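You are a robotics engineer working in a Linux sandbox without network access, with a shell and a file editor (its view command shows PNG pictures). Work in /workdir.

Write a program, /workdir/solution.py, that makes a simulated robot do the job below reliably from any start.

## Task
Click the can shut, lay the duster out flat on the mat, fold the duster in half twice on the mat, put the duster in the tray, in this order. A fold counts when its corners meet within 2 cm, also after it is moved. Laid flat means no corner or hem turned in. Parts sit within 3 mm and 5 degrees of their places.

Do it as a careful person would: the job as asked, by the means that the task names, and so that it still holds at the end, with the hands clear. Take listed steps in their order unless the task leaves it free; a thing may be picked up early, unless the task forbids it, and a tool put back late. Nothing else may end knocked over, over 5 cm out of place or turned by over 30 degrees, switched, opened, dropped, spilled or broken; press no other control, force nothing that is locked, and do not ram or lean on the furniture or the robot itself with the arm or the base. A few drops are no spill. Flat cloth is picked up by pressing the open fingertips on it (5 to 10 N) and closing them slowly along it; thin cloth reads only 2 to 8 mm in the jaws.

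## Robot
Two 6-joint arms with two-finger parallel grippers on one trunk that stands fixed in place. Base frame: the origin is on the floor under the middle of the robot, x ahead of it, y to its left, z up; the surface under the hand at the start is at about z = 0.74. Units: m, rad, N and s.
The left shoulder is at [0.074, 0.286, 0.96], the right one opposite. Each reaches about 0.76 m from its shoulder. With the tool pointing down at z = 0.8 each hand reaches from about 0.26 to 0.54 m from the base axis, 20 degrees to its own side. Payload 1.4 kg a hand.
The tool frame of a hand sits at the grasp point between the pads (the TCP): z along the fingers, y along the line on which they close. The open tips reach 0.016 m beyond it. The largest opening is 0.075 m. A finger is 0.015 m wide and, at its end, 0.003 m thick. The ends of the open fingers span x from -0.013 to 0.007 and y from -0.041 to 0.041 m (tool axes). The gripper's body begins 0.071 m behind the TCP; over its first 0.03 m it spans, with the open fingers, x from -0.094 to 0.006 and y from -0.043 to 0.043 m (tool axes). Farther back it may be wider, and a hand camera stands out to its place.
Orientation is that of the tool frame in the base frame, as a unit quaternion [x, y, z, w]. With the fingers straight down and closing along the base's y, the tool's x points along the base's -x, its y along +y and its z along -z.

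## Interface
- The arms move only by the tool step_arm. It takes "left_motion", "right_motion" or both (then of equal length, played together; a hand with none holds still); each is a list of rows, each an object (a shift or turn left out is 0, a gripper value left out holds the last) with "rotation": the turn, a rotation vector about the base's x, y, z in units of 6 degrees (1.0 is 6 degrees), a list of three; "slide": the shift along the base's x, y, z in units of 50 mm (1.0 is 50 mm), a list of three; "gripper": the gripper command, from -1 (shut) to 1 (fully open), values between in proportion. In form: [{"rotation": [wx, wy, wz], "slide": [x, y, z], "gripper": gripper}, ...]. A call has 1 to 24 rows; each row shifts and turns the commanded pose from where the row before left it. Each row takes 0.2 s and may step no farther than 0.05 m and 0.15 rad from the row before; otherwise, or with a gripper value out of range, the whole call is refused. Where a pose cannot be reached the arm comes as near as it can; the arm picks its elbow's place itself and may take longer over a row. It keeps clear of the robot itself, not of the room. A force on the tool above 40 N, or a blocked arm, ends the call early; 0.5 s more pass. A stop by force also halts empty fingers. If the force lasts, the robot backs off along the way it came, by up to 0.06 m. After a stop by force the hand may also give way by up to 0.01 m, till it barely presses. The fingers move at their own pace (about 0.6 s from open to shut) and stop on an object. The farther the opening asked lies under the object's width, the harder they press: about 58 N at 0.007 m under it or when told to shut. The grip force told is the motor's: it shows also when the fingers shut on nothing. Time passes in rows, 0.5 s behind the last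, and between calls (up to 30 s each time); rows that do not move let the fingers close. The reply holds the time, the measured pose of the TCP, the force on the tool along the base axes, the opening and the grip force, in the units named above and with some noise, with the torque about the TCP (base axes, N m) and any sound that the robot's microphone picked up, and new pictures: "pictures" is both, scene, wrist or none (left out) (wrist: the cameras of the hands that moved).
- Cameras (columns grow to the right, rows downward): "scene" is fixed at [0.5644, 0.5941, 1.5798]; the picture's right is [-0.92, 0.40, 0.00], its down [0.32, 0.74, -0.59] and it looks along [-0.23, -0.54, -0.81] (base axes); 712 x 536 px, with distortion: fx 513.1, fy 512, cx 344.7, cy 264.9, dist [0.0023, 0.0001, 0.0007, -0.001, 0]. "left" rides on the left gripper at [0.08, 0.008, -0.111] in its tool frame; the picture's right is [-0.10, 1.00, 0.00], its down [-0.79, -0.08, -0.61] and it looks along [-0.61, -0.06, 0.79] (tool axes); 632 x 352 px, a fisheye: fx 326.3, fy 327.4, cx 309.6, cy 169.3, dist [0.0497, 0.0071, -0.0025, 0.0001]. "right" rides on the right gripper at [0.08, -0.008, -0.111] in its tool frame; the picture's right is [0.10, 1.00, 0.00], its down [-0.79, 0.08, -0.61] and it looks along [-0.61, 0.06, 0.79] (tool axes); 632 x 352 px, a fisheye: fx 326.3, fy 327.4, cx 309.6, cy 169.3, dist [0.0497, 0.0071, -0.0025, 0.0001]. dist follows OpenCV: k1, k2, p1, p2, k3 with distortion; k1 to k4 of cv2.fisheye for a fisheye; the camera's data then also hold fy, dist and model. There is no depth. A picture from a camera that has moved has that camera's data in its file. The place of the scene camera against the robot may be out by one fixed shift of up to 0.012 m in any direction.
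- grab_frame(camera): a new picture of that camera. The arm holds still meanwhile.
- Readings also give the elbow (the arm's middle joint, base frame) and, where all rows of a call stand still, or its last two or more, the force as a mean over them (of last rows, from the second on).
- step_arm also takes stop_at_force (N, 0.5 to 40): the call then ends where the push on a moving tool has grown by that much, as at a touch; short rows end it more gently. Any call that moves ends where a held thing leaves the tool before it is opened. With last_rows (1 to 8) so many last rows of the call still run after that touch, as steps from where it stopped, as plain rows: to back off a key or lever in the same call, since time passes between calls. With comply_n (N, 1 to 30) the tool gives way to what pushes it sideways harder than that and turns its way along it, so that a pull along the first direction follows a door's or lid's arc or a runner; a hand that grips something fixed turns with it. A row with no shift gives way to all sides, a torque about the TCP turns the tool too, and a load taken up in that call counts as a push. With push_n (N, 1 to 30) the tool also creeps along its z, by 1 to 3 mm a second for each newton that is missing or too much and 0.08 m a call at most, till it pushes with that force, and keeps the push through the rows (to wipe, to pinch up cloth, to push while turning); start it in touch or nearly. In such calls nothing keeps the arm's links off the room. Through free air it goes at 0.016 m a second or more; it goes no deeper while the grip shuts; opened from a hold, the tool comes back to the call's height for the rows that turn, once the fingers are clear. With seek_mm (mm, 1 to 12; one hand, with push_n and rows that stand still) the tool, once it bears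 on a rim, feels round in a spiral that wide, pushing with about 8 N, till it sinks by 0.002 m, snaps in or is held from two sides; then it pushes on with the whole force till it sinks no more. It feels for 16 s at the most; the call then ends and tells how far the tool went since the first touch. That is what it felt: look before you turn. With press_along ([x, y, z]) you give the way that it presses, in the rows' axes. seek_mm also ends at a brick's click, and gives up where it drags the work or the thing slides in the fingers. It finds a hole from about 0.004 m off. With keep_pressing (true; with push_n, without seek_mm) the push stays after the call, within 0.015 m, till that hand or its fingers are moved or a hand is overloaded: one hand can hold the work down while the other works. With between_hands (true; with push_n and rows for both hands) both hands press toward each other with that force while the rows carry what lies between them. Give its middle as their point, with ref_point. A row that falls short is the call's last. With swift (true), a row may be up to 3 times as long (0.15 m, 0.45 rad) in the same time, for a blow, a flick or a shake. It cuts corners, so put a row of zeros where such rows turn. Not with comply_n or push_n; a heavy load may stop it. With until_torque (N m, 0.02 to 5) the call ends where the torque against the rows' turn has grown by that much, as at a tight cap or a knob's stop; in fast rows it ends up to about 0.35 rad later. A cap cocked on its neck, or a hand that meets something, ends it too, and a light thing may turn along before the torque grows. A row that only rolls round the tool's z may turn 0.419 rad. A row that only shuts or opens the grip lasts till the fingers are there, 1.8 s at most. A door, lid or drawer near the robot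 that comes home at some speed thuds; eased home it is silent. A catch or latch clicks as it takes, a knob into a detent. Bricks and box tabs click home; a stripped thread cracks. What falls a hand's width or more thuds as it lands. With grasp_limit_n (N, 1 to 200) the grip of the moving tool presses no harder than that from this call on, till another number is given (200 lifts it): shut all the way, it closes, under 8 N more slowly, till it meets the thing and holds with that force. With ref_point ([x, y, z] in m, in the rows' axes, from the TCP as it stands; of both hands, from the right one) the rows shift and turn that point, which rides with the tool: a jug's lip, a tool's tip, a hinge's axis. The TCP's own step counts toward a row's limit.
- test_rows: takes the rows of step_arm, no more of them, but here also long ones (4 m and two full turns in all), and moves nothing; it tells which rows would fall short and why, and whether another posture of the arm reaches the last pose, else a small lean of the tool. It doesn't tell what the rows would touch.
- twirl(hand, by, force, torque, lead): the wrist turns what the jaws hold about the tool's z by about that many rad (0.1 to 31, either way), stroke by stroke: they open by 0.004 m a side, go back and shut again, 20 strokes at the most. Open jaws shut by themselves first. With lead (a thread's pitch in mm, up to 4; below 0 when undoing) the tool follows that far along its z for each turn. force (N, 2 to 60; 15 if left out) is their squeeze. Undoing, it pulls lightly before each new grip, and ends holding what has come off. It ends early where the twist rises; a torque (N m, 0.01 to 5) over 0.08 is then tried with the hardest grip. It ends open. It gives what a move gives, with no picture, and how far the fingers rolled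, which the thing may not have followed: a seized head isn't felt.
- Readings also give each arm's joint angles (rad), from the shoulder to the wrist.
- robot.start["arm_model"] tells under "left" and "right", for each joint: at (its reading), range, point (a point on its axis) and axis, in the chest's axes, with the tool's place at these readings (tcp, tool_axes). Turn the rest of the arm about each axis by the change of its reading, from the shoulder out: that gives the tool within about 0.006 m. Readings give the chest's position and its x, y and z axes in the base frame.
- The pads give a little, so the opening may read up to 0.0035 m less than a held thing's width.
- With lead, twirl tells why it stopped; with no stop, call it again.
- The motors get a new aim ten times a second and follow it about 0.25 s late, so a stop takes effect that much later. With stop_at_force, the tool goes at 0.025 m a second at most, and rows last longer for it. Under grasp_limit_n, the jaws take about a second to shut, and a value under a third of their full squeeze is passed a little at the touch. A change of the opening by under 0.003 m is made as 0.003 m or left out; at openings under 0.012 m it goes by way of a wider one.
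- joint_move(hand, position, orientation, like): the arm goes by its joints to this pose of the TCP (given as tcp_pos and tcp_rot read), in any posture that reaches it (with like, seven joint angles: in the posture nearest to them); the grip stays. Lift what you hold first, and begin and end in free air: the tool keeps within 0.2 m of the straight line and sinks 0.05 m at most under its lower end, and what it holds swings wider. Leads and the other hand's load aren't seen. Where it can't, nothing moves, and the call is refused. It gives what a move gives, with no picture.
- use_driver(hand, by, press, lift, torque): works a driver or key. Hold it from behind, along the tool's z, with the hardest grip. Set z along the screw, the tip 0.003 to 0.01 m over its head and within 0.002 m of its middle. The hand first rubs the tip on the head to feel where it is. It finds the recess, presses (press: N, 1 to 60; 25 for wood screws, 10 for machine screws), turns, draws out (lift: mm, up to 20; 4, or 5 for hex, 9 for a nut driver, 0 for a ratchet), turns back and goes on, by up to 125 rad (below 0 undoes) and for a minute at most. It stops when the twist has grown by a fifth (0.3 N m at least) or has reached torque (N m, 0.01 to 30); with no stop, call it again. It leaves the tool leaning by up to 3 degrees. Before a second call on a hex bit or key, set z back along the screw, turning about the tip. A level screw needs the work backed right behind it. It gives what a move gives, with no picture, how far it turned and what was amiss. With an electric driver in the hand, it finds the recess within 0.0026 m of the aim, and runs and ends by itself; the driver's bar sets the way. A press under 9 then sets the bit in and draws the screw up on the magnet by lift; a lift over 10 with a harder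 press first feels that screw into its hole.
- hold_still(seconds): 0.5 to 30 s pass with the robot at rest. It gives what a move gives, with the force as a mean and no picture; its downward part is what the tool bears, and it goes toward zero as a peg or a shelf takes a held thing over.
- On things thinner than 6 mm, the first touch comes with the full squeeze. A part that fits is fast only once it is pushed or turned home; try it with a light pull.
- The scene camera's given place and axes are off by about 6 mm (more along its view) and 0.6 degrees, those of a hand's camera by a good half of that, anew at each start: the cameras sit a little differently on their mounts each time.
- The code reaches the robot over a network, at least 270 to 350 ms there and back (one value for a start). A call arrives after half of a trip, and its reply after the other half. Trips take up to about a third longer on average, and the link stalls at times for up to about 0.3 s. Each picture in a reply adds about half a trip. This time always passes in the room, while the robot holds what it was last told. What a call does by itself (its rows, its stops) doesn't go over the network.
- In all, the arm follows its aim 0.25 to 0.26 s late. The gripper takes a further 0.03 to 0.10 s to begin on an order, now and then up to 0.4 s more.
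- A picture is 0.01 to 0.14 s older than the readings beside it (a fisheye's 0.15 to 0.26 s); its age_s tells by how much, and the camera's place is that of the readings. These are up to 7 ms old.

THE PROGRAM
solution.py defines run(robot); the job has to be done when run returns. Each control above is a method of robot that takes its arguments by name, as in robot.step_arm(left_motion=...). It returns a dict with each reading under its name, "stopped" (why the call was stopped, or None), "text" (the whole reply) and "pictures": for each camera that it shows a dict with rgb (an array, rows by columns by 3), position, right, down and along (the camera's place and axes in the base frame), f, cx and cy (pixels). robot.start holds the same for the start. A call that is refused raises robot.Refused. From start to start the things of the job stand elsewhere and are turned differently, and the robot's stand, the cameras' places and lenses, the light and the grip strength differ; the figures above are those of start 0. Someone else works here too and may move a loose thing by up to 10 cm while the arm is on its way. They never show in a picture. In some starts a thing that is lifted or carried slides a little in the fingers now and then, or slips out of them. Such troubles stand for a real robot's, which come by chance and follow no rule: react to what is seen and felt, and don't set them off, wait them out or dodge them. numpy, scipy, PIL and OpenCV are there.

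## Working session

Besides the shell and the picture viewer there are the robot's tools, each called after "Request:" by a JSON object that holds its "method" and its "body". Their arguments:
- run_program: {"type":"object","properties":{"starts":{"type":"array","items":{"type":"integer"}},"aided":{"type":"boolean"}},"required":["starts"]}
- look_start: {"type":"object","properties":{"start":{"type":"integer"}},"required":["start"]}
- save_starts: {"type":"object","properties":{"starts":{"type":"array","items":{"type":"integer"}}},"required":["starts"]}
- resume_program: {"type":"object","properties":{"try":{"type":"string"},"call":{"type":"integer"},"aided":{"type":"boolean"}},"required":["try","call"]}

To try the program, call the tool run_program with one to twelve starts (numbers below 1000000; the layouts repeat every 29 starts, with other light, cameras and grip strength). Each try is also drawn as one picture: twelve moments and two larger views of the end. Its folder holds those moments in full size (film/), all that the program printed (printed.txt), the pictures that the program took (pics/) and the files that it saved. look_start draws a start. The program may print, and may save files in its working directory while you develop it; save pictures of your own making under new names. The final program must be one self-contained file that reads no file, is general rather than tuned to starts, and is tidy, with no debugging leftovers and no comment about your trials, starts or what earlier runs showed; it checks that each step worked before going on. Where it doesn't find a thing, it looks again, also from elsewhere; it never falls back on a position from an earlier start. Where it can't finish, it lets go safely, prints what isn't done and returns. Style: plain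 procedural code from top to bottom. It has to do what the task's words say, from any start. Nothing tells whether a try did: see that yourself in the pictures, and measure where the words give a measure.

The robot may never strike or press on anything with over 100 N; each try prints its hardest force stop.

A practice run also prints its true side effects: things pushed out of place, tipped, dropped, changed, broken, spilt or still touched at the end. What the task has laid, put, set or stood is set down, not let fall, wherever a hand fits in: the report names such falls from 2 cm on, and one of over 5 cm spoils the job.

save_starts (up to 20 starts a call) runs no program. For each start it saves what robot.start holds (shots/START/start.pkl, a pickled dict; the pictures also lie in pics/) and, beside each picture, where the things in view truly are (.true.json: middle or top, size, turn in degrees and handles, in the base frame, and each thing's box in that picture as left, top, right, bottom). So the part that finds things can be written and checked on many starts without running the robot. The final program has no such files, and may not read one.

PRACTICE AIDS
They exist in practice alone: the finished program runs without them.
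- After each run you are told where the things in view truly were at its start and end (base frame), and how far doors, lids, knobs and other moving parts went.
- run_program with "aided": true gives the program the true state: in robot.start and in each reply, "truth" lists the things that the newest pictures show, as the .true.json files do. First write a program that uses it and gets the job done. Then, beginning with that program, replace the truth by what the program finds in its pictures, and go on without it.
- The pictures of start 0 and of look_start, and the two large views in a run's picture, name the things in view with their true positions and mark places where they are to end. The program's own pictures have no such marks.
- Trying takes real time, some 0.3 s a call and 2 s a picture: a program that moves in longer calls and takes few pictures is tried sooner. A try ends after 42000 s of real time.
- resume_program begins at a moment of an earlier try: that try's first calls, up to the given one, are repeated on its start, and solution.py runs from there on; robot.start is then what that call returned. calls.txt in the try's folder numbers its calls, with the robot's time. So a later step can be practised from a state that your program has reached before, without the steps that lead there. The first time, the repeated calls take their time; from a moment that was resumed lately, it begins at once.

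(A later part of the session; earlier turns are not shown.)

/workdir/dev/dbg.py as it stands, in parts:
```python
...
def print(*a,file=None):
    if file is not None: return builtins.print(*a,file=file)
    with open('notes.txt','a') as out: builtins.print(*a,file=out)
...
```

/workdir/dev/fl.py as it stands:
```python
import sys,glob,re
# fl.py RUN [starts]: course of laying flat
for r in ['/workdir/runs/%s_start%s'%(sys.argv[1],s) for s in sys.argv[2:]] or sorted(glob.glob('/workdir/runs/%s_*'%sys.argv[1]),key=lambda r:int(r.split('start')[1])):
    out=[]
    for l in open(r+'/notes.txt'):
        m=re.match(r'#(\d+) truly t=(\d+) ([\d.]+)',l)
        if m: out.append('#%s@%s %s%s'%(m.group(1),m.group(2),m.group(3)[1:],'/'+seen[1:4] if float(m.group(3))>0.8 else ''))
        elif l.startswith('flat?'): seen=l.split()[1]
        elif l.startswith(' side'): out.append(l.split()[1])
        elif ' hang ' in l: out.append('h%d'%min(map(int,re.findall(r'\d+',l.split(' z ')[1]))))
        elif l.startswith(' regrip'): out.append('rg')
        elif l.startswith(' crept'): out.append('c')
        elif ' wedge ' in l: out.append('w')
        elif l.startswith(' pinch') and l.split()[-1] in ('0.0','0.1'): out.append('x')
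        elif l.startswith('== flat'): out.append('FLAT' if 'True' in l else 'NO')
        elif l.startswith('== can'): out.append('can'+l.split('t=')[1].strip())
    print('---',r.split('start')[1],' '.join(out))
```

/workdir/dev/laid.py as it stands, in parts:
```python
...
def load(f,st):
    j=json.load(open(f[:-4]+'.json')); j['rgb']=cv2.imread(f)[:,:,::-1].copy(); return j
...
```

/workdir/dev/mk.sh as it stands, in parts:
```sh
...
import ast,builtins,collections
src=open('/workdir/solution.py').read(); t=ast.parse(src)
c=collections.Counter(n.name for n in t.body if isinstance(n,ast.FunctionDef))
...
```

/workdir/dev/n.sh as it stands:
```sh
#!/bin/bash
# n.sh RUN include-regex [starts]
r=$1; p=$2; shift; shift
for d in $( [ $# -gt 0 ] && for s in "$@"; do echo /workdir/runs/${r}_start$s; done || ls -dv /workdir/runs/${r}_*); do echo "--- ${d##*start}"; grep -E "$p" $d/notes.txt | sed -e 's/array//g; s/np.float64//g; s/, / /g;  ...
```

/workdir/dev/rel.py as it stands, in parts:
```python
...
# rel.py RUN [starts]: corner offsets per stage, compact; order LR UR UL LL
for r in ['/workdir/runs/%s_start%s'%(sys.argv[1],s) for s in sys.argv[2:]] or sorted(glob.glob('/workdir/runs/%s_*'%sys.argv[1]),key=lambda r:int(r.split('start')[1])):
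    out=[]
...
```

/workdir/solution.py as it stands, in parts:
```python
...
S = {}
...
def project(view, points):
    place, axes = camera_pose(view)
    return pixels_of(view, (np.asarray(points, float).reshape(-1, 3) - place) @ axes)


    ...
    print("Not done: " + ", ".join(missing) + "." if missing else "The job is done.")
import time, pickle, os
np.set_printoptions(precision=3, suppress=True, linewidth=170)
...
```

```bash
cd /workdir/dev; python3 fl.py 144; python3 rel.py 144; ./n.sh 144 'can|seek|press|askew' 151 | cut -c1-3000; grep STOP ../runs/144_start150/log.txt
```

```text
--- 136 can78 #1@118 .24 c h14 h14 rg x h18 h17 rg h6 x w #8@537 .84/.79 L #10@668 .96/.92 s #11@698 .95/.91 s #12@728 .94/.91 s #13@757 .98/.93 #14@757 .98/.93 FLAT
--- 138 can82 #1@129 .25 h7 h7 rg h4 x w #6@415 .97/.92 s #7@439 .99/.94 #8@439 .99/.94 FLAT #36@766 .25 h25 rg h9 h12 rg h25 h24 rg c h12 w NO
--- 141 can68 #1@98 .25 c h8 w #4@268 .93/.91 s #5@292 .99/.96 #6@292 .99/.96 FLAT x #25@538 .26 h10 w #28@623 .49 h22 h19 rg c h11 h11 rg c h14 h10 rg c h20 w NO
--- 142 can96 #1@155 .23 c h7 w #4@310 .59 L #6@438 .65 L #8@592 .98/.93 s #9@628 .00/.95 #10@628 .00/.95 FLAT
--- 143 can93 #1@138 .22 c h9 w #4@272 .95/.93 s #5@296 .96/.93 e0 #6@322 .95/.92 s #7@346 .98/.94 #8@346 .98/.94 FLAT #29@620 .27 h4 w #32@748 .96/.92 s #33@772 .98/.94 #34@772 .98/.94 FLAT
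--- 145 can78 #1@123 .24 h26 h26 rg c h6 w #6@353 .73 L #8@473 .98/.95 #9@473 .98/.95 FLAT #30@740 .26 h8 w NO
--- 146 can74 #1@121 .25 c h6 w #4@266 .98/.94 #5@266 .98/.94 FLAT
--- 147 can65 #1@94 .20 c h8 w #4@246 .97/.93 s #5@269 .98/.94 #6@269 .98/.94 FLAT #24@484 .27 h17 h17 rg c h4 w #29@698 .92/.85 s #30@721 .92/.87 s #31@743 .93/.89 s #32@766 .96/.92 s #33@791 .95/.92 N NO
--- 148 can88 #1@132 .25 c h8 w #4@290 .97/.94 s #5@313 .99/.96 #6@313 .99/.96 FLAT #15@449 .96/.94 #16@449 .96/.94 FLAT #28@614 .52 x h10 w #31@767 .94/.92 s #32@792 .90/.87 e2 #33@816 .88/.85 L NO
--- 149 can66 #1@94 .21 c h8 x w #4@258 .96/.92 s #5@280 .00/.96 #6@280 .00/.96 FLAT
--- 150 can103 #1@134 .22 c h0 #3@180 .25 h16 h15 rg c h8 x x x h7 rg c h12 h12 rg c h8 w #12@664 .84/.81 s #13@689 .85/.81 N #14@776 .96/.94 s #15@803 .94/.91 e1 #16@819 .94/.91 s #17@846 .92/.89 NO NO
--- 151 
--- 136 
  flat t=757|mr10/-14:14|ml2/-8:-13|L -7,-1,-4 g3|R -9,-9,16 g1|st[285,146,301,145]|o6.8|sq[154,150]|twice 14/20 (-5,0,5 4,5,19 6,10,14) g21|twice 12/16 (-4,0,3 2,4,14 4,9,13) g19|Not done: fold 
--- 138 
  flat t=439|mr4/-5:-3|ml-1/-4:-2|L -7,5,7 g1|R -17,7,11 g7|st[297,144,298,142]|o2.9|st[283,144,289,139]|o4.3|sq[160,152]|twice 25/26 (-14,8,4 -20,1,7 -1,18,15) g24 e81|twice 30/34 (-14,7,4 -20,-1,7 -5,26,22) g2 e126|sq[159,152]|o4.0|scoop 29/34|rim 27/33|sq[154,152]|trayl 31/36 (-12,1,7 -11,-5,11 -13,26,22) g62 e108|
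  flat False t=1195|Not done: lay t
--- 141 
  flat t=292|mr-6/-4:-2|ml0/1:2|L -4,5,3 g1|R -13,4,2 g7|st[300,128,298,141]|o3.5|sq[159,167]|twice 23/24 (-12,4,2 1,-15,11 -7,6,10) g40 e271|twice 23/24 (-12,4,2 1,-16,6 -7,4,8) g40 e342|
  flat False t=1057|Not done: lay t
--- 142 
  flat t=628|mr1/-3:2|ml1/-3:-3|L -1,0,2 g1|R -9,2,6 g6|st[293,150,294,147]|o5.9|sq[155,155]|twice 10/14 (-7,1,2 -8,-7,10 -6,-2,12) g7|sq[155,155]|o4.6|scoop 8/12|rim 10/12|sq[161,152]|trayl 8/12 (-1,-2,5 0,-8,9 0,-3,10) g7|home 8/12|The job is done
--- 143 
  flat t=346|mr-2/3:5|ml-4/-0:-4|L -6,-2,9 g2|R -4,1,2 g1|st[298,144,290,145]|o2.9|st[276,144,272,145]|o5.2|sq[157,157]|twice 15/19 (-4,1,1 -7,3,8 -3,15,12) g40 e266|twice 17/20 (-3,2,1 -7,3,7 -7,16,10) g40 e239|
  flat t=772|mr-1/0:4|ml-1/-4:-2|L -6,0,7 g1|R -5,2,0 g0|st[298,137,290,144]|o8.2|sq[156,152]|twice 6/16 (-6,2,0 -3,-2,10 0,4,15) g10|sq[156,152]|o4.2|scoop 8/18|rim 14/18|sq[156,154]|trayl 16/20 (0,-5,1 7,-6,11 3,10,14) g16|home 16/19|The job is done
--- 145 
  flat t=473|mr-0/-0:-2|ml0/-2:-3|L -3,3,4 g2|R -5,9,1 g9|st[297,142,291,144]|o2.7|st[281,134,281,138]|o4.7|sq[152,151]|twice 20/24 (-5,7,0 -2,3,10 5,20,13) g25 e188|twice 22/25 (-5,7,0 -2,3,10 2,22,13) g40 e274|
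  flat False t=874|Not done: lay t
--- 146 
  flat t=266|mr-3/1:5|ml-1/2:2|L -9,0,0 g0|R -6,0,1 g3|st[304,144,291,145]|o3.1|st[284,144,278,138]|o6.5|sq[159,156]|twice 16/18 (-5,1,0 -4,-6,7 10,2,11) g17|twice 9/10 (-5,2,0 -4,-5,4 1,3,8) g12|sq[159,159]|o3.9|scoop 10/10|rim 5/12|sq[152,147]|trayl 8/11 (-4,-2,2 -3,-5,5 -5,3,10) g11|home 9/12|The job is done
--- 147 
  flat t=269|mr-5/4:-4|ml2/-6:-2|L -8,1,4 g1|R 5,8,19 g12|st[299,144,292,140]|o3.7|sq[157,165]|twice 25/26 (-2,4,5 5,-11,14 -2,14,8) g25 e32|twice 27/28 (-2,3,2 5,-12,9 -5,14,3) g23 e63|
  flat False t=871|Not done: lay t
--- 148 
  flat t=313|mr-6/-29:-30|mr2/-26:-27|mr8/-28:-29|mr2/-26:-28|
  flat t=449|mr-1/-32:-33|mr3/-33:-36|mr3/-4:-9|ml3/-3:-1|L -11,-15,5 g16|R 27,-12,0 g26|
  flat False t=935|Not done: lay t
--- 149 
  flat t=280|mr0/2:7|ml2/-8:-10|L -5,-3,1 g4|R -1,-1,4 g1|st[296,143,295,142]|o3.3|st[280,143,281,137]|o4.4|sq[150,151]|twice 8/16 (0,1,5 -2,1,9 -1,8,14) g11|sq[150,152]|o3.7|scoop 8/17|rim 6/16|sq[149,146]|trayl 9/19 (0,-1,5 -1,-1,9 -5,7,18) g13|home 10/20|The job is done
--- 150 
  flat False t=929|Not done: lay t
--- 151 Not done: click
--- 151
can [0.278 -0.099] 0.7237421274185181 [-0.001 -0. ]|77 seek r p[0.277 -0.099 0.779] aim[0.279 -0.1 0.763] f[2.5 2.9 9.9] o0.0000 |can [0.281 -0.1 ] 0.7645338177680969 [0.003 0.002]|132 seek r p[0.28 -0.102 0.78 ] aim[0.278 -0.106 0.763] f[1.4 4.1 10.4] o0.0574 |can [0.28 -0.101] 0.7695326209068298 [0.003 0.003]|162 seek r p[0.287 -0.098 0.778] aim[0.27 -0.101 0.762] f[0.2 4.6 10.9] o0.0574 |can [0.281 -0.1 ] 0.7521173357963562 [0.005 0.005]|225 seek r p[0.286 -0.098 0.776] aim[0.274 -0.104 0.761] f[-3.2 -1.9 6.5] o0.0574 |askew 0.03 [0.008 0.006]|241 press r p[0.285 -0.096 0.782] aim[0.275 -0.096 0.723] f[1.1 0.4 30.1] o0.0204 |258 press r p[0.295 -0.089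 0.783] aim[0.283 -0.092 0.723] f[0.1 0.3 28.9] o0.0204 |can [0.281 -0.099] 0.6832376718521118 [0.004 0.004]|302 seek r p[0.281 -0.101 0.773] aim[0.277 -0.101 0.757] f[-2.3 -2.7 8.4] o0.0574 |askew 0.00 [0.001 -0.001]|319 press r p[0.278 -0.104 0.781] aim[0.272 -0.109 0.721] f[-1.0 -1.8 29.9] o0.0199 |336 press r p[0.285 -0.097 0.781] aim[0.278 -0.102 0.721] f[-0.8 -1.6 30.5] o0.0199 |can [0.282 -0.098] 0.6135965585708618 [0.006 0.007]|381 seek r p[0.276 -0.106 0.768] aim[0.265 -0.109 0.752] f[-5.1 -3.0 8.9] o0.0574 |askew 0.00 [-0.006 -0.007]|396 press r p[0.274 -0.106 0.782] aim[0.246 -0.121 0.722] f[-1.0 -2.1 29.5] o0.0202 |412 press r p[0.279 -0.102 0.781] aim[0.28 -0.103 0.721] f[0.0 -2.4 31.2] o0.0202 |can [0.281 -0.099] 0.6940458416938782 [0.004 0.005]|459 seek r p[0.275 -0.103 0.768] aim[0.276 -0.105 0.752] f[-1.4 -3.6 8.3] o0.0572 |askew 0.00 [-0.006 -0.004]|475 press r p[0.271 -0.106 0.78 ] aim[0.272 -0.117 0.72 ] f[-2.3 -1.9 30.4] o0.0204 |494 press r p[0.276 -0.101 0.781] aim[0.278 -0.112 0.721] f[-1.3 -2.0 29.4] o0.0204 |can [0.281 -0.096] 0.6989765167236328 [0.004 0.004]|538 seek r p[0.275 -0.097 0.769] aim[0.276 -0.11 0.753] f[-2.1 -4.0 8.5] o0.0570 |askew 0.00 [-0.009 -0.003]|555 press r p[0.268 -0.102 0.781] aim[0.268 -0.126 0.721] f[-1.3 -0.4 30.1] o0.0196 |571 press r p[0.274 -0.096 0.781] aim[0.274 -0.097 0.721] f[-0.6 -1.5 29.7] o0.0194 |can [0.28 -0.095] 0.676297128200531 [0.003 0.004]|616 seek r p[0.277 -0.094 0.768] aim[0.277 -0.096 0.752] f[-0.4 -3.7 8.2] o0.0568 |askew 0.00 [-0.005 -0.002]|633 press r p[0.271 -0.101 0.781] aim[0.276 -0.11 0.721] f[-1.2 -0.4 30.3] o0.0196 |650 press r p[0.278 -0.096 0.781] aim[0.283 -0.103 0.72 ] f[-1.1 -0.6 30.0] o0.0196 |Not done: click the can shut lay the duster out flat fold the duster in half twice put the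 duster in the tray.|
99 press_lid<close_can r [387 -19  43] d[0 0 0] y40 p1 r0.1 f[1 0 4] o20.5 STOP stopped in row 8 (right hand): the force on the tool passed its limit at 64 N (the readings are from after the snap stops so far: 1, the hardest at 64 N
165 trail<take_hem r [452 106 413] d[0 0 0] y70 p67 r0.5 f[1 1 0] o0.0 STOP stopped in row 10 (right hand): the held thing left the tool; the commanded pose is now the measured one  stops so far: 1, the hardest at 64 N
811 settle<stand r [555 117   3] d[0 0 0] y53 p37 r-2.2 f[1 0 0] o0.0 STOP stopped in row 3 (right hand): the force on the tool passed its limit at 40 N (the readings are from after the  right hand out of reach, approached as far as the arm can: row 2 (row 2: the arm is stretched; short by 0.014 m and 0.035 rad) stops so far: 2, the hardest at 64 N
```

```bash
cd /workdir/dev; cat wv.py w2.py cm.py; ls ../runs/144_start145 | tr '\n' ' '; ls e*.py | tr '\n' ' '
```

```text
import cv2,glob,sys,numpy as np
d=sorted(glob.glob('/workdir/runs/%s_*'%sys.argv[1]))[0]+'/'; print(open(d+'notes.txt').read())
def rows(ims,n):
    ims=ims+[np.zeros_like(ims[0])]*(-len(ims)%n); return [np.hstack(ims[i:i+n]) for i in range(0,len(ims),n)]
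w=[cv2.resize(cv2.imread(f),(420,234)) for f in sorted(glob.glob(d+'w*.jpg'))]; s=[cv2.imread(f) for f in sorted(glob.glob(d+'s0*.jpg'))][-4:]
cv2.imwrite('/workdir/tmp/a.png',np.vstack((rows(w,3) if w else [])+rows(s,4)))
import sys,glob,cv2,numpy as np
# w2.py RUN... : notes and one row of pictures a run
rows=[]
for run in sys.argv[1:]:
    r=glob.glob('/workdir/runs/%s_*'%run)[0]; print('--',run); print(''.join(l for l in open(r+'/notes.txt') if not l.startswith(('strip','#1 ',' ends'))),open(r+'/printed.txt').read()[-400:])
    ims=[cv2.resize(cv2.imread(f)[100:,126:506],(219,146),interpolation=cv2.INTER_AREA) for f in sorted(glob.glob(r+'/w*.jpg'))[:5]]
    ims+=[cv2.imread(sorted(glob.glob(r+'/s*.jpg'))[-1])[100:246,70:235]]
    rows.append(np.hstack(ims+[0*ims[0]]*(6-len(ims))))
cv2.imwrite('/workdir/tmp/a.png',np.vstack(rows))
import sys,glob,re,numpy as np
rows=[]
for run in sys.argv[1:]:
  for r in sorted(glob.glob('/workdir/runs/%s_*'%run),key=lambda r:int(r.split('start')[1])):
    st={}; rnd=0; sc=0
    for l in open(r+'/notes.txt'):
        m=re.match(r'#(\d+) (\w+) ([\d.]+) (\[\[.*\]\])',l)
        if l.startswith('== flat'): rnd+=1; st={}; sc=0
        if l.startswith(' scoop') and 'twicer' not in st: o=float(l.split()[-1]); sc+=1
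        if m:
            t=m.group(2); first=t not in st; st[t]=np.array(eval(m.group(4)))
            if t=='twicer' and first and 'coming' in st:
                f=lambda v:'%3d,%3d,%3d'%tuple(v); a,b,c=st['oncer'],st['coming'],st['twicer']; d=c[:,None]-c[None]
                print(run,'%4s'%r.split('start')[1],rnd,sc,'o%.1f'%o,'| LL-UL once',f(a[3]-a[2]),'coming',f(b[3]-b[2]),'twice',f(c[3]-c[2]),'| top-low coming',f(b[2:].mean(0)-b[:2].mean(0)),'twice',f(c[2:].mean(0)-c[:2].mean(0)),'| %d/%d'%(np.linalg.norm(d[...,:2],axis=2).max(),np.linalg.norm(d,axis=2).max()))
                rows.append(np.r_[rnd,o,c[3]-c[2],c[2:].mean(0)-c[:2].mean(0),c[1]-c[0]])
rows=np.array(rows); np.set_printoptions(precision=1,suppress=True,linewidth=150)
for name,k in (('thin',rows[:,1]<5),('thick',rows[:,1]>=5)):
    if k.any(): print(name,k.sum(),'median',np.median(rows[k,2:],axis=0),'mad',1.48*np.median(np.abs(rows[k,2:]-np.median(rows[k,2:],axis=0)),axis=0))
calls.txt film film.png log.txt notes.txt p010_side.pkl p011_drawn.pkl p012_side.pkl p013_drawn.pkl p015_once.pkl p016_once.pkl p028_twice.pkl p029_twice.pkl pics printed.txt s001_truly_t=123_0.24.jpg s002_hang_0.11.jpg s003_hang_0.12.jpg s004_hang_0.09.jpg s005_wedge_0.59.jpg s006_truly_t=353_0.73.jpg s007_turned_0.71.jpg s008_truly_t=473_0.98.jpg s009_truly_t=473_0.98.jpg s014_released.jpg s015_oncel.jpg s016_oncer.jpg s017_truly.jpg s020_truly.jpg s024_lifted.jpg s026_coming.jpg s027_truly.jpg s028_twicer.jpg s029_twicer.jpg s030_truly_t=740_0.26.jpg s031_hang_0.14.jpg s032_wedge_0.52.jpg settle.txt solution.py state.pkl w010_side.jpg w011_drawn.jpg w012_side.jpg w013_drawn.jpg w018_r-3.3.jpg w019_o2.7.jpg w021_r-2.9.jpg w022_o4.7.jpg w023_lift.jpg w025_coming.jpg e1.py e10.py e11.py e12.py e13.py e14.py e15.py e16.py e17.py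 e18.py e19.py e2.py e20.py e21.py e22.py e23.py e24.py e25.py e26.py e27.py e28.py e29.py e3.py e30.py e31.py e32.py e33.py e34.py e35.py e36.py e37.py e38.py e39.py e4.py e40.py e41.py e42.py e43.py e44.py e45.py e46.py e47.py e48.py e49.py e5.py e50.py e51.py e52.py e53.py e54.py e55.py e56.py e57.py e58.py e59.py e6.py e60.py e61.py e62.py e63.py e64.py e65.py e66.py e7.py e8.py e9.py ed.py ed1.py ed2.py ed3.py ed4.py 
```

```bash
cd /workdir/dev; python3 cm.py 107 108 112 116 141 144 2>&1 | sed 's/  */ /g' | cut -c1-170 | tail -60; cat > tw.py <<'P'
import sys,glob,pickle,cv2,numpy as np
# tw.py RUN tag [starts]: close views of folded corners
exec(open('/workdir/solution.py').read().split('import time, pickle')[0])
ims=[]
for r in ['/workdir/runs/%s_start%s'%(sys.argv[1],s) for s in sys.argv[3:]] or sorted(glob.glob('/workdir/runs/%s_*'%sys.argv[1])):
    for f in sorted(glob.glob(r+'/p*_%s.pkl'%sys.argv[2]))[:1]:
        v,st,c,tip,inward=pickle.load(open(f,'rb')); S.update(st); im=v['rgb'][...,::-1].copy()
        for (u,w),col in zip(project(v,c),((0,0,0),(255,0,0),(255,0,255),(0,0,255))): cv2.circle(im,(int(u),int(w)),2,col,-1)
        im=cv2.resize(im[::-1,::-1][:260,100:520].copy(),(420,260)); cv2.putText(im,r.split('start')[1],(5,20),0,0.7,(255,255,255),2); ims.append(im)
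ims+=[0*ims[0]]*(-len(ims)%3); cv2.imwrite('/workdir/tmp/a.png',np.vstack([np.hstack(ims[i:i+3]) for i in range(0,len(ims),3)]))
P
python3 tw.py 144 twice
```

```text
107 29 1 1 o4.3 | LL-UL once 2, 10, -1 coming 5, 13, -8 twice 3, 3, 7 | top-low coming 2, 50, 7 twice -10, 1, 14 | 21/26
107 45 1 1 o4.4 | LL-UL once 1, 2, -7 coming 40, 31,-18 twice 1, 6, 5 | top-low coming 32, 45, 46 twice 3, -5, 11 | 12/15
107 54 1 1 o7.1 | LL-UL once -1, 7, -8 coming 26, 61,-19 twice -2, 4, 5 | top-low coming 21, 41, 16 twice -2, 5, 6 | 9/13
107 57 1 1 o4.4 | LL-UL once 0, 10, -6 coming 5, 24,-17 twice -1, 4, 10 | top-low coming -1, 45, 25 twice -3, -1, 4 | 7/11
107 61 1 1 o6.7 | LL-UL once -1, 8, -4 coming 9, 22,-22 twice -1, 5, 3 | top-low coming 5, 49, 14 twice -2, -4, 5 | 8/9
107 64 1 1 o6.4 | LL-UL once -10, 26, 0 coming 3, 17, -8 twice -5, 4, -1 | top-low coming 7, 63, 17 twice -1, 2, 14 | 6/16
107 65 1 1 o7.0 | LL-UL once -7, 3, -3 coming 7, 17,-38 twice 43, 74, -4 | top-low coming 26, 64, 25 twice 20, 31, 6 | 85/85
112 34 1 1 o4.3 | LL-UL once 11, -7, -4 coming 32, 18,-13 twice 16, 11, 6 | top-low coming 32, 56, 38 twice 16, 5, 1 | 28/28
112 60 1 1 o4.0 | LL-UL once 7, 0, -2 coming 33, 56,-22 twice 4, 9, 0 | top-low coming 26, 43, 33 twice 7, -5, 7 | 13/14
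112 62 1 1 o2.9 | LL-UL once 38, -6, -5 coming 37, 38,-24 twice 12, 13, 14 | top-low coming 26, 45, 38 twice 3, 2, 12 | 33/34
112 64 1 1 o4.1 | LL-UL once 10, -3, 8 coming 12, -1, 4 twice 3, 20, 0 | top-low coming 26, 72, 26 twice -8, 5, 15 | 22/27
112 65 1 1 o2.9 | LL-UL once 4, -1, -5 coming 25, 5,-19 twice 50, 75, -4 | top-low coming 28, 73, 13 twice 19, 26, 5 | 90/90
112 65 2 1 o6.5 | LL-UL once 4, 6, -1 coming 9, 3, -4 twice 5, 1, -1 | top-low coming 3, 58, 19 twice -6, 0, 13 | 12/18
112 66 1 1 o4.0 | LL-UL once 7, -4, -1 coming 33, 41,-37 twice 2, 10, 4 | top-low coming 30, 44, 40 twice -2, -7, 8 | 14/15
112 68 1 1 o4.0 | LL-UL once 10, -1, -8 coming 29, 19,-20 twice 8, 14, 5 | top-low coming 28, 54, 42 twice 4, 2, 8 | 16/17
112 70 1 1 o4.1 | LL-UL once 4, 0, 0 coming 14, 15,-18 twice 2, 10, -2 | top-low coming 5, 59, 11 twice -2, 7, 11 | 13/19
112 75 1 1 o5.9 | LL-UL once 23,-18, -5 coming 13,-19,-23 twice 17, 25, 10 | top-low coming 12, 58, 16 twice 7, 2, 10 | 30/31
112 75 2 1 o7.0 | LL-UL once 4, 4,-13 coming 7, 6,-27 twice 3, 7, 9 | top-low coming 8, 60, 14 twice -6, 3, 7 | 17/20
112 84 1 1 o7.0 | LL-UL once 12, 2, 0 coming 15, 2, -2 twice 9, 8, -1 | top-low coming 16, 67, 13 twice 4, 2, 9 | 15/17
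116 121 1 1 o7.9 | LL-UL once 10, -4, -1 coming 35, 24,-42 twice 10, 6, -1 | top-low coming 26, 52, 26 twice 1, 5, 10 | 11/15
116 121 2 1 o4.0 | LL-UL once -2, -1,-15 coming 1, 42, 11 twice -6, 14, 11 | top-low coming 30, 21, 38 twice 9, -3, 4 | 19/20
116 121 3 3 o9.0 | LL-UL once 10, 3, 0 coming 4, 9, -3 twice -1, 16, -2 | top-low coming 2, 24, 18 twice 2, 20, 17 | 31/37
116 122 1 2 o4.3 | LL-UL once -6, 10,-21 coming -4, -3,-15 twice -6, 19, 8 | top-low coming 21, 65, 15 twice 6, -4, 4 | 22/22
116 122 2 1 o7.4 | LL-UL once 10, -1, -4 coming 7,-10, -5 twice 6, 18, 6 | top-low coming 4, 52, 13 twice 1, 10, 16 | 21/27
116 123 1 1 o7.6 | LL-UL once 7, 4, 0 coming 5, -4,-11 twice 4, 8, 1 | top-low coming 5, 69, 10 twice 2, 10, 10 | 16/20
116 123 2 1 o4.2 | LL-UL once 5, 2, -4 coming 15, 8, -5 twice 1, 15, 4 | top-low coming 20, 54, 19 twice -1,-13, 14 | 23/25
116 124 1 1 o6.7 | LL-UL once 12, -4, 3 coming 15, 16,-16 twice 8, 5, -2 | top-low coming 17, 49, 33 twice 7, 0, 9 | 16/18
116 126 1 1 o3.8 | LL-UL once 8, 1, -6 coming 35, 45,-49 twice 17, 2, 5 | top-low coming 33, 43, 23 twice 14, -3, 3 | 26/26
116 126 2 1 o8.8 | LL-UL once 7, -5, -3 coming 18, 7,-13 twice 4, 26, -5 | top-low coming 13, 21, 16 twice 8, 10, 10 | 26/28
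116 128 1 1 o4.3 | LL-UL once 12, -1, 0 coming 34, 39,-17 twice 53, 27, -3 | top-low coming 25, 41, 31 twice 20, 5, 4 | 59/59
116 128 2 3 o3.1 | LL-UL once 9, -3, -2 coming 23, 27, 1 twice 6, 12, 1 | top-low coming 19, 48, 17 twice 13, -7, 15 | 24/28
116 129 1 1 o8.2 | LL-UL once 5, 0, -2 coming 44, 26,-20 twice 8, 11, 0 | top-low coming 31, 54, 38 twice 5, 4, 8 | 14/17
116 130 1 1 o7.0 | LL-UL once 11, 3, 2 coming 11, -1, -2 twice 9, 7, -2 | top-low coming 14, 66, 14 twice 7, 3, 10 | 14/17
116 130 2 1 o6.2 | LL-UL once 6, 2, -4 coming 7, 3, -1 twice 0, 12, 6 | top-low coming 44, 65, 17 twice 10, 1, 18 | 16/25
116 131 1 1 o5.7 | LL-UL once 3, 1, -2 coming 8, 13,-25 twice 1, 4, 6 | top-low coming 20, 69, 22 twice 4, -3, 9 | 7/14
116 132 2 1 o7.0 | LL-UL once 12, 4, 0 coming 17, 15,-34 twice 11, 8, 0 | top-low coming 6, 55, 24 twice 2, 7, 13 | 17/20
141 133 1 1 o4.0 | LL-UL once 3, -1, -1 coming 18, 12,-23 twice 4, 8, 0 | top-low coming 17, 58, 22 twice 1, -2, 6 | 8/9
141 134 1 1 o8.1 | LL-UL once 4, 4,-13 coming 39, 39,-27 twice 3, 7, 12 | top-low coming 38, 42, 28 twice 7,-14, 3 | 19/20
141 135 1 1 o7.7 | LL-UL once 3, 5,-15 coming 34, 16, -5 twice 3, 6, 11 | top-low coming 31, 53, 36 twice 0, -5, 4 | 9/12
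141 137 1 1 o7.6 | LL-UL once 3, 3, 0 coming 7, 1, -7 twice 5, 5, 6 | top-low coming 11, 57, 9 twice 3, 0, 10 | 7/17
141 139 1 1 o3.8 | LL-UL once 4, -3, -5 coming 9, 9,-15 twice 19, 2, -2 | top-low coming 3, 31, 45 twice 10, -5, 16 | 29/30
141 140 1 1 o4.4 | LL-UL once 5, -3, -3 coming 18, 9,-38 twice 3, 6, 2 | top-low coming 41, 62, 31 twice 4, 0, 10 | 8/14
141 144 1 1 o4.2 | LL-UL once 5, 0, -2 coming 12, 10,-17 twice 3, 6, 4 | top-low coming 3, 57, 12 twice 0, 3, 11 | 8/15
144 136 1 1 o6.8 | LL-UL once 7, 1, 4 coming 5, -1, -9 twice 2, 5, -5 | top-low coming 19, 61, 19 twice 7, 7, 14 | 14/20
144 138 1 2 o4.3 | LL-UL once 7, -5, -7 coming 16, 5,-24 twice 19, 17, 8 | top-low coming 6, 61, 25 twice -3, 5, 9 | 25/26
144 141 1 1 o3.5 | LL-UL once 4, -5, -3 coming 0, -1,-17 twice -8, 21, -1 | top-low coming 4, 67, 17 twice 3, -6, 9 | 23/24
144 142 1 1 o5.9 | LL-UL once 1, 0, -2 coming 9, 36,-21 twice 2, 5, 2 | top-low coming 5, 52, 38 twice -3, -5, 10 | 10/14
144 143 1 2 o5.2 | LL-UL once 6, 2, -9 coming 7, -5, -6 twice 4, 12, 4 | top-low coming 12, 70, 32 twice -3, 8, 9 | 15/19
144 143 2 1 o8.2 | LL-UL once 6, 0, -7 coming 15, 30,-21 twice 3, 6, 5 | top-low coming 11, 49, 36 twice 1, 0, 12 | 6/16
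144 145 1 2 o4.7 | LL-UL once 3, -3, -4 coming 8, -6,-15 twice 7, 17, 3 | top-low coming 14, 53, 43 twice 4, 8, 11 | 20/24
144 146 1 2 o6.5 | LL-UL once 9, 0, 0 coming 22,-11,-15 twice 14, 8, 4 | top-low coming 20, 65, 9 twice 5, -2, 9 | 16/18
144 147 1 1 o3.7 | LL-UL once 8, -1, -4 coming 9, -1, -3 twice -7, 25, -6 | top-low coming 17, 35, 42 twice 2, 0, 8 | 25/26
144 149 1 2 o4.4 | LL-UL once 5, 3, -1 coming 9,-11,-23 twice 1, 7, 5 | top-low coming 18, 68, 20 twice -1, 4, 9 | 8/16
thin 26 median [ 3. 11.5 4. 3.5 0. 9. -6. 4. 2.5] mad [5.9 8.1 5.9 7.8 7.4 4.4 5.9 3.7 2.2]
thick 27 median [ 4. 7. 2. 2.5 2.5 10. -5. 2. 2. ] mad [5.9 3. 5.9 6.7 6.7 3.7 4.4 1.5 3. ]
```

View /workdir/tmp/a.png

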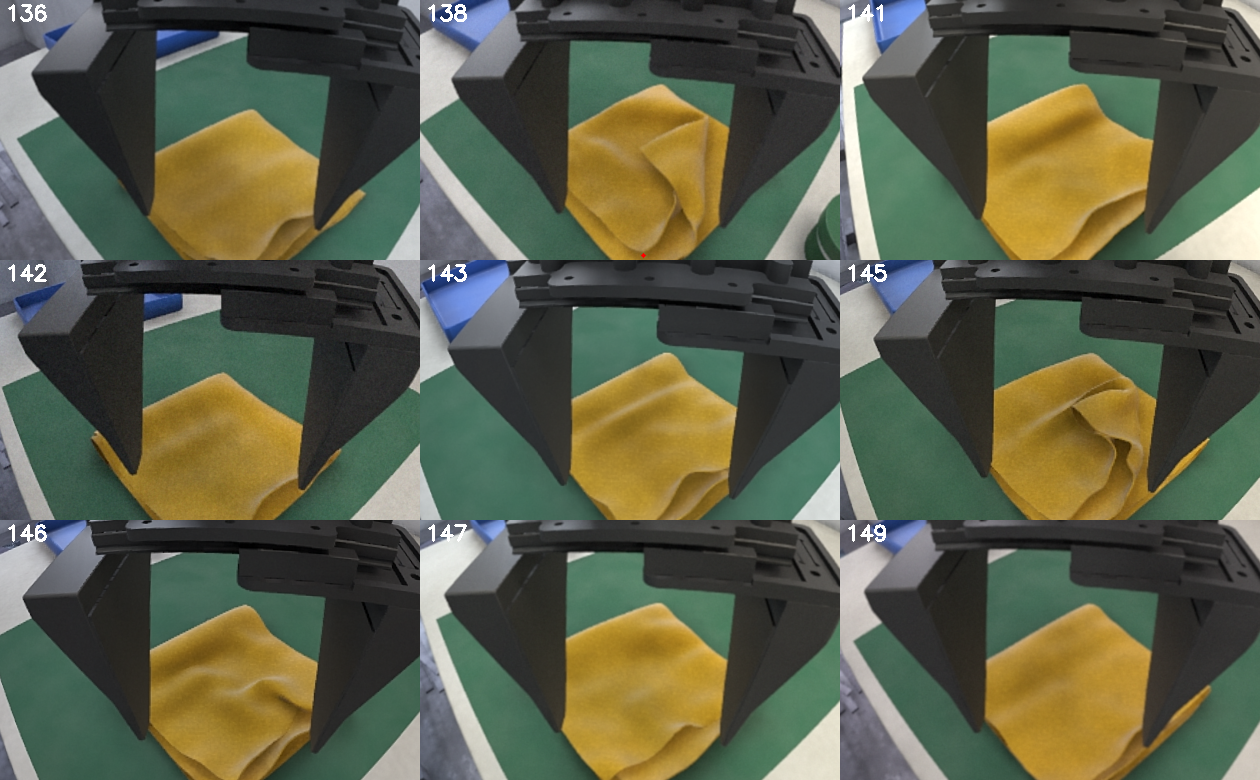

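```bash
cd /workdir/dev; cat > sk.py <<'P'
import sys,glob,re,numpy as np
np.set_printoptions(precision=2,suppress=True,linewidth=170)
rows=[]
for r in sorted(glob.glob('/workdir/runs/1*_*')):
    run=int(r.split('/')[-1][:3])
    if run<108: continue
    try: L=open(r+'/notes.txt').read().split('\n')
    except: continue
    m={}
    for l in L:
        if l.startswith(' middle'): w=l.split(); m[w[1]]=[float(w[3])]+[float(x) for x in w[5].split(':')]
        k=re.match(r'#(\d+) oncer ([\d.]+) (\[\[.*\]\])',l)
        if k and len(m)==2:
            c=np.array(eval(k.group(3))); rows.append(np.r_[run,m['r'],m['l'],c[1]-c[0],c[2]-c[3]]); m={}
rows=np.array(rows); ok=(np.abs(rows[:,7:]).max(1)<28); rows=rows[ok]; print(len(rows))
for r in rows[np.argsort(rows[:,3]-rows[:,6])]: print(r.astype(int))
names='gotR sR tR gotL sL tL Rx Ry Rz Lx Ly Lz'.split()
C=np.corrcoef(rows[:,1:].T); print(names[6:]); [print(n,C[i,6:]) for i,n in enumerate(names)]
print(rows[:,1:].mean(0),rows[:,1:].std(0))
P
python3 sk.py | tail -16
```

```text
Traceback (most recent call last):
  File "/workdir/dev/sk.py", line 11, in <module>
    if l.startswith(' middle'): w=l.split(); m[w[1]]=[float(w[3])]+[float(x) for x in w[5].split(':')]
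                                                      ~~~~~^^^^^^
ValueError: could not convert string to float: '9.]'
```

```bash
cd /workdir/dev; sed -i "s/if l.startswith(' middle'):/if re.match(r' middle . got \\\\S+ surplus \\\\S+:',l):/" sk.py; python3 sk.py | tail -70 | sed 's/  */ /g' | tr '\n' ' '
```

```text
41 [116 2 -18 -18 3 4 4 12 2 5 -12 4 -3] [115 -8 -11 -14 5 -1 -1 12 -2 9 -10 -4 0] [116 -1 1 -6 2 0 5 -5 8 9 -9 3 2] [116 0 -6 -3 3 6 7 -8 -1 0 -10 1 4] [116 2 -10 -14 3 -1 -4 -12 1 0 -8 4 -2] [141 1 0 -8 0 -2 2 -6 1 5 -3 -3 0] [141 -1 -7 -7 0 1 2 -26 -25 0 -4 3 5] [116 4 -8 -3 6 -4 6 -12 3 7 -10 -3 0] [144 3 -4 -9 3 -3 -1 27 -12 0 -11 -15 5] [144 -6 -4 -2 0 1 2 -13 4 2 -4 5 3] [141 -4 1 -7 -2 -2 -5 -3 3 1 -3 -5 15] [116 -2 -1 -2 -1 -1 0 3 3 6 -5 0 2] [144 -5 4 -4 2 -6 -2 5 8 19 -8 1 4] [116 -4 4 -6 1 -3 -5 -27 20 -1 -4 13 5] [116 -1 -1 0 5 -7 1 -9 0 1 -6 -2 4] [144 4 -5 -3 -1 -4 -2 -17 7 11 -7 5 7] [116 0 -1 0 4 -4 1 -11 0 -1 -12 1 0] [116 -2 4 2 5 -6 3 -14 2 0 -12 -4 0] [144 0 0 -2 0 -2 -3 -5 9 1 -3 3 4] [114 8 1 1 5 1 0 -5 -1 6 -6 0 0] [116 0 -1 1 -3 0 -2 -5 0 3 -8 -1 6] [141 -1 2 0 -1 -1 -3 -3 6 1 -5 3 3] [144 -3 1 5 -1 2 2 -6 0 1 -9 0 0] [116 4 -2 0 3 -4 -4 -5 2 0 -12 -3 7] [144 1 -3 2 1 -3 -3 -9 2 6 -1 0 2] [116 4 10 3 2 -4 -2 -15 26 15 -5 15 0] [141 0 0 5 -3 2 -1 -7 -1 2 -5 0 2] [116 1 8 3 2 -9 -3 -5 0 12 -3 -1 2] [116 3 -5 -2 -3 1 -8 -6 8 7 6 -10 21] [116 4 -1 1 -1 -3 -5 -12 0 6 -7 -4 0] [116 4 -5 4 2 -2 -2 -3 0 0 -11 -3 -2] [116 -2 7 3 0 1 -3 -7 5 6 -7 5 3] [144 -1 0 4 -1 -4 -2 -5 2 0 -6 0 7] [116 -1 -3 2 3 -9 -5 -5 -5 3 -5 -2 4] [141 2 -3 3 -1 0 -4 0 2 3 -3 1 1] [141 -2 -3 -3 -3 -4 -10 -2 2 1 -4 -4 13] [116 0 0 0 2 -4 -9 -7 4 -1 -10 4 1] [144 -2 3 5 -4 0 -4 -4 1 2 -6 -2 9] [116 9 -14 3 1 1 -7 0 7 5 2 1 15] [144 0 2 7 2 -8 -10 -1 -1 4 -5 -3 1] [144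 10 -14 14 2 -8 -13 -9 -9 16 -7 -1 -4] ['Rx', 'Ry', 'Rz', 'Lx', 'Ly', 'Lz'] gotR [-0.03 -0.06 0.22 0.09 -0.09 -0.07] sR [-0.23 0.4 0.04 0.07 0.21 0.03] tR [-0.24 0.02 0.12 0.18 -0. -0.02] gotL [ 0.08 -0.08 0.09 -0.51 0.01 -0.51] sL [ 0.08 -0.01 -0.27 0.04 0.13 0.12] tL [-0.03 -0.07 -0.11 -0.41 0.1 -0.32] Rx [ 1. -0.18 0.09 -0.18 -0.55 0.03] Ry [-0.18 1. 0.24 0.19 0.54 0.13] Rz [ 0.09 0.24 1. 0.14 0.14 -0.13] Lx [-0.18 0.19 0.14 1. 0.01 0.6 ] Ly [-0.55 0.54 0.14 0.01 1. -0.28] Lz [ 0.03 0.13 -0.13 0.6 -0.28 1. ] [ 0.49 -2. -1.1 1.02 -2.17 -2.15 -5.61 1.98 4.2 -6.29 0.05 3.56] [3.68 5.75 5.97 2.52 3.38 4.31 9.12 7.52 4.85 3.79 5.02 5.04] 
```

```bash
cd /workdir/runs/144_start151; ls pics | tr '\n' ' ' | sed 's/[0-9]*_[a-z]*.json//g' | cut -c1-900; sed -n 1,75p log.txt | cut -c1-170
```

```text
 000_left.png  000_right.png  000_scene.png  002_scene.png  003_left.png  003_right.png  004_left.png  004_right.png  006_left.png  006_right.png  007_left.png  007_right.png  010_scene.png  011_scene.png  012_right.png  013_right.png  017_scene.png  018_scene.png  019_right.png  020_right.png  027_right.png  034_right.png  038_scene.png  039_scene.png  040_right.png  041_right.png  049_right.png  057_right.png  071_scene.png  072_scene.png  073_right.png  074_right.png  081_right.png  091_right.png  110_right.png  111_right.png  118_right.png  125_right.png  144_right.png  145_right.png  152_right.png  158_right.png  174_right.png  175_right.png  182_right.png  190_right.png  209_right.png  210_right.png  217_right.png  223_right.png  240_right.png  241_right.png  246_right.png  253_right.png 
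3 travel<park l [219 415 229] d[ 1 -5  1] y20 p-0 r1.2 f[-2 -2 -2] o75.0 r [ 218 -411  231] d[ 2  1 -1] y-20 p-0 r-0.6 f[-2  2 -1] o75.0  
7 survey<do_job l [231 348 220] d[-1 -2  0] y-35 p-0 r0.5 f[3 0 2] o75.0 r [230 -55 219] d[0 1 1] y35 p2 r-0.2 f[-2 -2 -2] o75.0  
10 survey<do_job l [393 347 127] d[1 0 3] y-75 p10 r-0.1 f[-3  0 -1] o75.0 r [393 -55 127] d[2 2 3] y75 p9 r0.3 f[-3 -1 -1] o75.0  
13 survey<do_job l [242 276 109] d[3 1 1] y-5 p-3 r-0.4 f[2 1 0] o75.0 r [245  16 106] d[-1  1  4] y5 p15 r-0.4 f[ 2  3 -1] o75.0  
17 survey<do_job l [314 318 199] d[ 1 -1  1] y-45 p25 r0.0 f[-2 -1 -2] o75.0 r [316 -25 199] d[-1  1  1] y45 p25 r0.1 f[-1  2 -2] o75.0  
21 travel<park l [220 409 229] d[0 1 1] y20 p-0 r-0.2 f[-2 -2 -2] o75.0 r [ 217 -410  228] d[3 0 2] y-20 p-1 r-0.4 f[-2  1 -2] o75.0  
26 travel<take_lid r [ 331 -218  119] d[ 2 -1  3] y17 p-0 r-0.3 f[-4 -3 -1] o75.0  
30 travel<take_lid r [ 331 -221   41] d[2 1 1] y16 p-1 r-0.2 f[-2  1  2] o75.0  
31 put_lid_down<close_can r [ 331 -221   42] d[2 1 1] y16 p-1 r-0.4 f[-1  0  0] o75.0  
34 travel<park l [220 409 229] d[0 1 1] y20 p-0 r-0.3 f[-2 -2 -1] o75.0 r [ 218 -410  228] d[2 0 2] y-20 p-2 r-0.6 f[ 0  0 -2] o75.0  
40 travel<take_lid r [ 267 -198  121] d[0 2 1] y27 p-0 r-0.3 f[-3 -2  0] o75.0  
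43 travel<take_lid r [ 265 -198   41] d[1 1 1] y12 p-0 r-0.3 f[0 1 1] o75.0  
45 lower<take_lid r [ 259 -200   22] d[2 2 0] y12 p-0 r-0.4 f[0 1 2] o75.0  
47 lower<take_lid r [ 261 -199    4] d[2 2 0] y11 p-0 r-0.4 f[0 0 2] o75.0  
48 settle<lower r [ 261 -197    2] d[2 1 0] y12 p-0 r0.1 f[0 0 1] o75.0  
50 take_lid<close_can r [ 261 -197    2] d[2 0 0] y12 p-0 r0.6 f[-1  0  1] o57.0  
54 travel<seat_lid r [ 343 -144   85] d[-1 -1  0] y42 p0 r0.5 f[-3 -2  0] o56.9  
57 travel<seat_lid r [276 -97  54] d[0 0 0] y42 p-0 r0.4 f[0 0 0] o21.4 STOP stopped in row 6 (right hand): the held thing left the tool; the commanded pose is now the me
59 settle<seat_lid r [ 278 -100   47] d[1 0 0] y42 p-0 r-0.3 f[0 1 2] o0.0  
77 seat_lid<close_can r [277 -99  39] d[  2  -1 -16] y43 p2 r1.5 f[ 2  3 10] o0.0   the right tool went since the first touch: [0.0, -0.0009, 0.0001]
79 travel<seat_lid r [ 331 -157   95] d[ 9 12  0] y42 p-0 r-0.3 f[-4 -2  0] o0.0  
81 put_lid_down<close_can r [ 331 -157   95] d[0 0 0] y42 p-0 r-0.3 f[-2 -2  0] o74.8  
85 travel<park l [220 408 230] d[0 2 0] y20 p-0 r-0.3 f[-2 -1 -1] o75.0 r [ 215 -409  229] d[ 5 -1  1] y-20 p-0 r-0.7 f[-3  2 -2] o74.8  
91 travel<take_lid r [224 -38 120] d[ 4 -2  1] y29 p-10 r-0.1 f[-3 -3  0] o74.8  
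95 travel<take_lid r [208 -57  41] d[ 2 -4  0] y-15 p-10 r-0.4 f[0 0 1] o74.8  
97 lower<take_lid r [198 -57  22] d[ 1 -1  0] y-16 p-10 r-0.4 f[1 0 1] o74.8  
99 lower<take_lid r [199 -57   4] d[ 2 -3  0] y-16 p-10 r-0.2 f[0 1 2] o74.8  
101 settle<lower r [199 -58   3] d[ 2 -3 -2] y-15 p-10 r0.1 f[-1  0  4] o74.8  
102 settle<lower r [200 -58   3] d[ 2 -4 -3] y-16 p-10 r0.1 f[1 1 3] o74.8  
104 take_lid<close_can r [199 -60   3] d[ 2 -2 -3] y-16 p-10 r-0.4 f[ 0 -1  5] o57.5  
108 travel<seat_lid r [247 -26  80] d[-1 -4  1] y42 p-10 r-0.2 f[-1 -2  0] o57.4  
111 travel<seat_lid r [ 279 -101   55] d[-1 -2  1] y42 p-10 r-0.3 f[0 0 1] o57.4  
112 settle<seat_lid r [ 276 -102   49] d[ 1 -2 -1] y42 p-10 r0.4 f[-1  0  1] o57.4  
114 settle<seat_lid r [ 278 -103   47] d[ 0 -3 -1] y42 p-10 r-0.2 f[-2 -2  0] o57.4  
132 seat_lid<close_can r [ 280 -102   40] d[ -2  -4 -16] y42 p-12 r0.4 f[ 1  4 10] o57.4   the right tool went since the first touch: [0.0006, -0.0005, -0.0017]
134 travel<seat_lid r [254 -28  82] d[-6 -2  0] y42 p-10 r0.1 f[-3 -2 -1] o57.4  
137 travel<seat_lid r [ 286 -106   55] d[-9  2  1] y42 p-10 r-0.3 f[0 0 1] o57.4  
139 settle<seat_lid r [ 275 -103   46] d[-8  1  2] y42 p-10 r0.0 f[0 0 1] o57.4  
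140 settle<seat_lid r [ 276 -104   46] d[-7  2  3] y42 p-10 r0.1 f[ 1  2 -1] o57.4  
142 settle<seat_lid r [ 276 -104   46] d[-7  3  4] y42 p-10 r0.2 f[ 1  1 -2] o57.4  
143 settle<seat_lid r [ 277 -103   49] d[-7  2  2] y42 p-10 r-0.0 f[ 1  0 -2] o57.4  
162 seat_lid<close_can r [287 -98  38] d[-18  -3 -16] y42 p-11 r0.6 f[ 0  5 11] o57.4   the right tool went since the first touch: [0.0008, -0.0003, -0.0026]
166 travel<put_lid_down r [224 -66  16] d[-25   6   7] y-17 p-11 r-1.5 f[ 1 -1  3] o57.4  
168 put_lid_down<close_can r [219 -69  12] d[0 0 0] y-17 p-12 r-2.5 f[ 1  0 -1] o57.4 STOP stopped in row 3 (right hand): the force on the tool changed by as much as was 
169 put_lid_down<close_can r [219 -69  12] d[0 0 0] y-17 p-12 r-2.5 f[1 0 0] o75.0  
173 travel<park l [219 408 230] d[1 2 0] y20 p-0 r-0.3 f[0 1 0] o75.0 r [ 221 -409  230] d[-1 -1  0] y-19 p0 r0.7 f[-2  1 -2] o75.0  
179 travel<take_lid r [239 -50 120] d[-3 -1  0] y55 p-9 r1.0 f[-2 -2  1] o75.0  
184 travel<take_lid r [234 -70  43] d[-3 -2 -1] y-20 p-9 r0.4 f[0 0 2] o75.0  
186 lower<take_lid r [223 -67  23] d[-4  0 -1] y-21 p-9 r0.4 f[ 0 -1  1] o75.0  
188 lower<take_lid r [219 -67   4] d[-3  0 -2] y-21 p-9 r0.7 f[0 0 2] o75.0  
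190 settle<lower r [219 -68   4] d[-2  1 -3] y-20 p-10 r-0.4 f[-3 -2  2] o75.0  
191 settle<lower r [219 -68   3] d[-2  2 -4] y-20 p-10 r-0.3 f[ 2 -1  4] o75.0  
193 take_lid<close_can r [218 -68   3] d[-1  2 -4] y-20 p-10 r-0.4 f[ 0 -1  4] o57.4  
197 travel<seat_lid r [251 -29  83] d[-4 -1 -1] y42 p-9 r0.9 f[-3 -4  0] o57.4  
200 travel<seat_lid r [ 281 -105   56] d[-5  1  0] y42 p-9 r0.5 f[0 0 2] o57.4  
202 settle<seat_lid r [ 275 -103   48] d[-3  0 -2] y42 p-10 r0.4 f[0 0 1] o57.4  
203 settle<seat_lid r [ 276 -104   48] d[-3 -1 -3] y42 p-10 r-0.2 f[0 0 1] o57.4  
204 settle<seat_lid r [ 275 -106   45] d[-2  0 -1] y42 p-11 r-0.0 f[-3 -2 -1] o57.4  
206 settle<seat_lid r [ 276 -105   46] d[-2  1  0] y42 p-10 r-0.2 f[ 0 -1 -2] o57.4  
225 seat_lid<close_can r [286 -98  36] d[-12  -6 -15] y42 p-8 r1.0 f[-3 -2  6] o57.4   the right tool went since the first touch: [0.0005, -0.001, -0.0016]
226 close_can<do_job r [290 -98  26] d[-16  -6  -5] y42 p-8 r0.1 f[-1 -1  1] o75.0  
228 press_lid<close_can r [298 -92  78] d[-11  -1   0] y42 p-10 r-0.0 f[ 0  0 -2] o75.0  
230 press_lid<close_can r [296 -96  68] d[-10   0  -3] y43 p-10 r0.1 f[0 0 1] o20.5  
232 settle<press_lid r [288 -97  56] d[-12   1  -2] y41 p-10 r-1.0 f[ 1 -1  1] o20.5  
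233 settle<press_lid r [286 -96  55] d[-11   0  -1] y42 p-10 r-0.8 f[1 1 0] o20.5  
236 press<press_lid r [286 -96  44] d[-11   0 -24] y42 p-10 r-0.9 f[-1 -1 12] o20.4  
238 press_lid<close_can r [285 -95  43] d[-11  -1 -42] y42 p-11 r-0.9 f[ 0 -1 21] o20.4  
241 press_lid<close_can r [285 -96  42] d[-10  -1 -60] y43 p-11 r-0.7 f[ 1  0 30] o20.4  
244 press_lid<close_can r [286 -96  98] d[-11  -1   0] y43 p-10 r-0.5 f[ 0 -1 -2] o20.5  
246 travel<press_lid r [286 -96  98] d[-11   0   0] y43 p-10 r-0.5 f[ 0  0 -2] o20.5  
248 press_lid<close_can r [304 -90  67] d[-10   0  -2] y42 p-10 r-0.4 f[-3 -2  0] o20.5  
249 settle<press_lid r [295 -88  58] d[-11  -1  -3] y42 p-10 r-0.7 f[-1 -1  1] o20.5  
250 settle<press_lid r [294 -90  56] d[-11  -1  -3] y42 p-10 r-0.7 f[ 0 -1  1] o20.5  
253 press<press_lid r [294 -90  44] d[-11  -2 -24] y42 p-11 r-0.6 f[ 0  0 12] o20.4  
255 press_lid<close_can r [294 -89  43] d[-11  -2 -42] y42 p-11 r-0.6 f[ 0  0 21] o20.4  
```

```bash
cd /workdir/runs/144_start151/pics; python3 -c "
import cv2,numpy as np
fs='020 027 034 041 049 057 091 111 125'.split()
ims=[cv2.resize(cv2.imread(f+'_right.png')[::-1,::-1][70:,106:526].copy(),(420,282)) for f in fs]
cv2.imwrite('/workdir/tmp/a.png',np.vstack([np.hstack(ims[i:i+3]) for i in (0,3,6)]))"; cd /workdir/runs; grep -l "seat_lid.*held thing left" */log.txt | wc -l; grep -l "seat_lid" */log.txt | wc -l; grep -l "Not done: click" */notes.txt */printed.txt | tr '\n' ' '
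```

```text
6
169
101_start38/notes.txt 101_start40/notes.txt 107_start62/notes.txt 144_start151/notes.txt 
```

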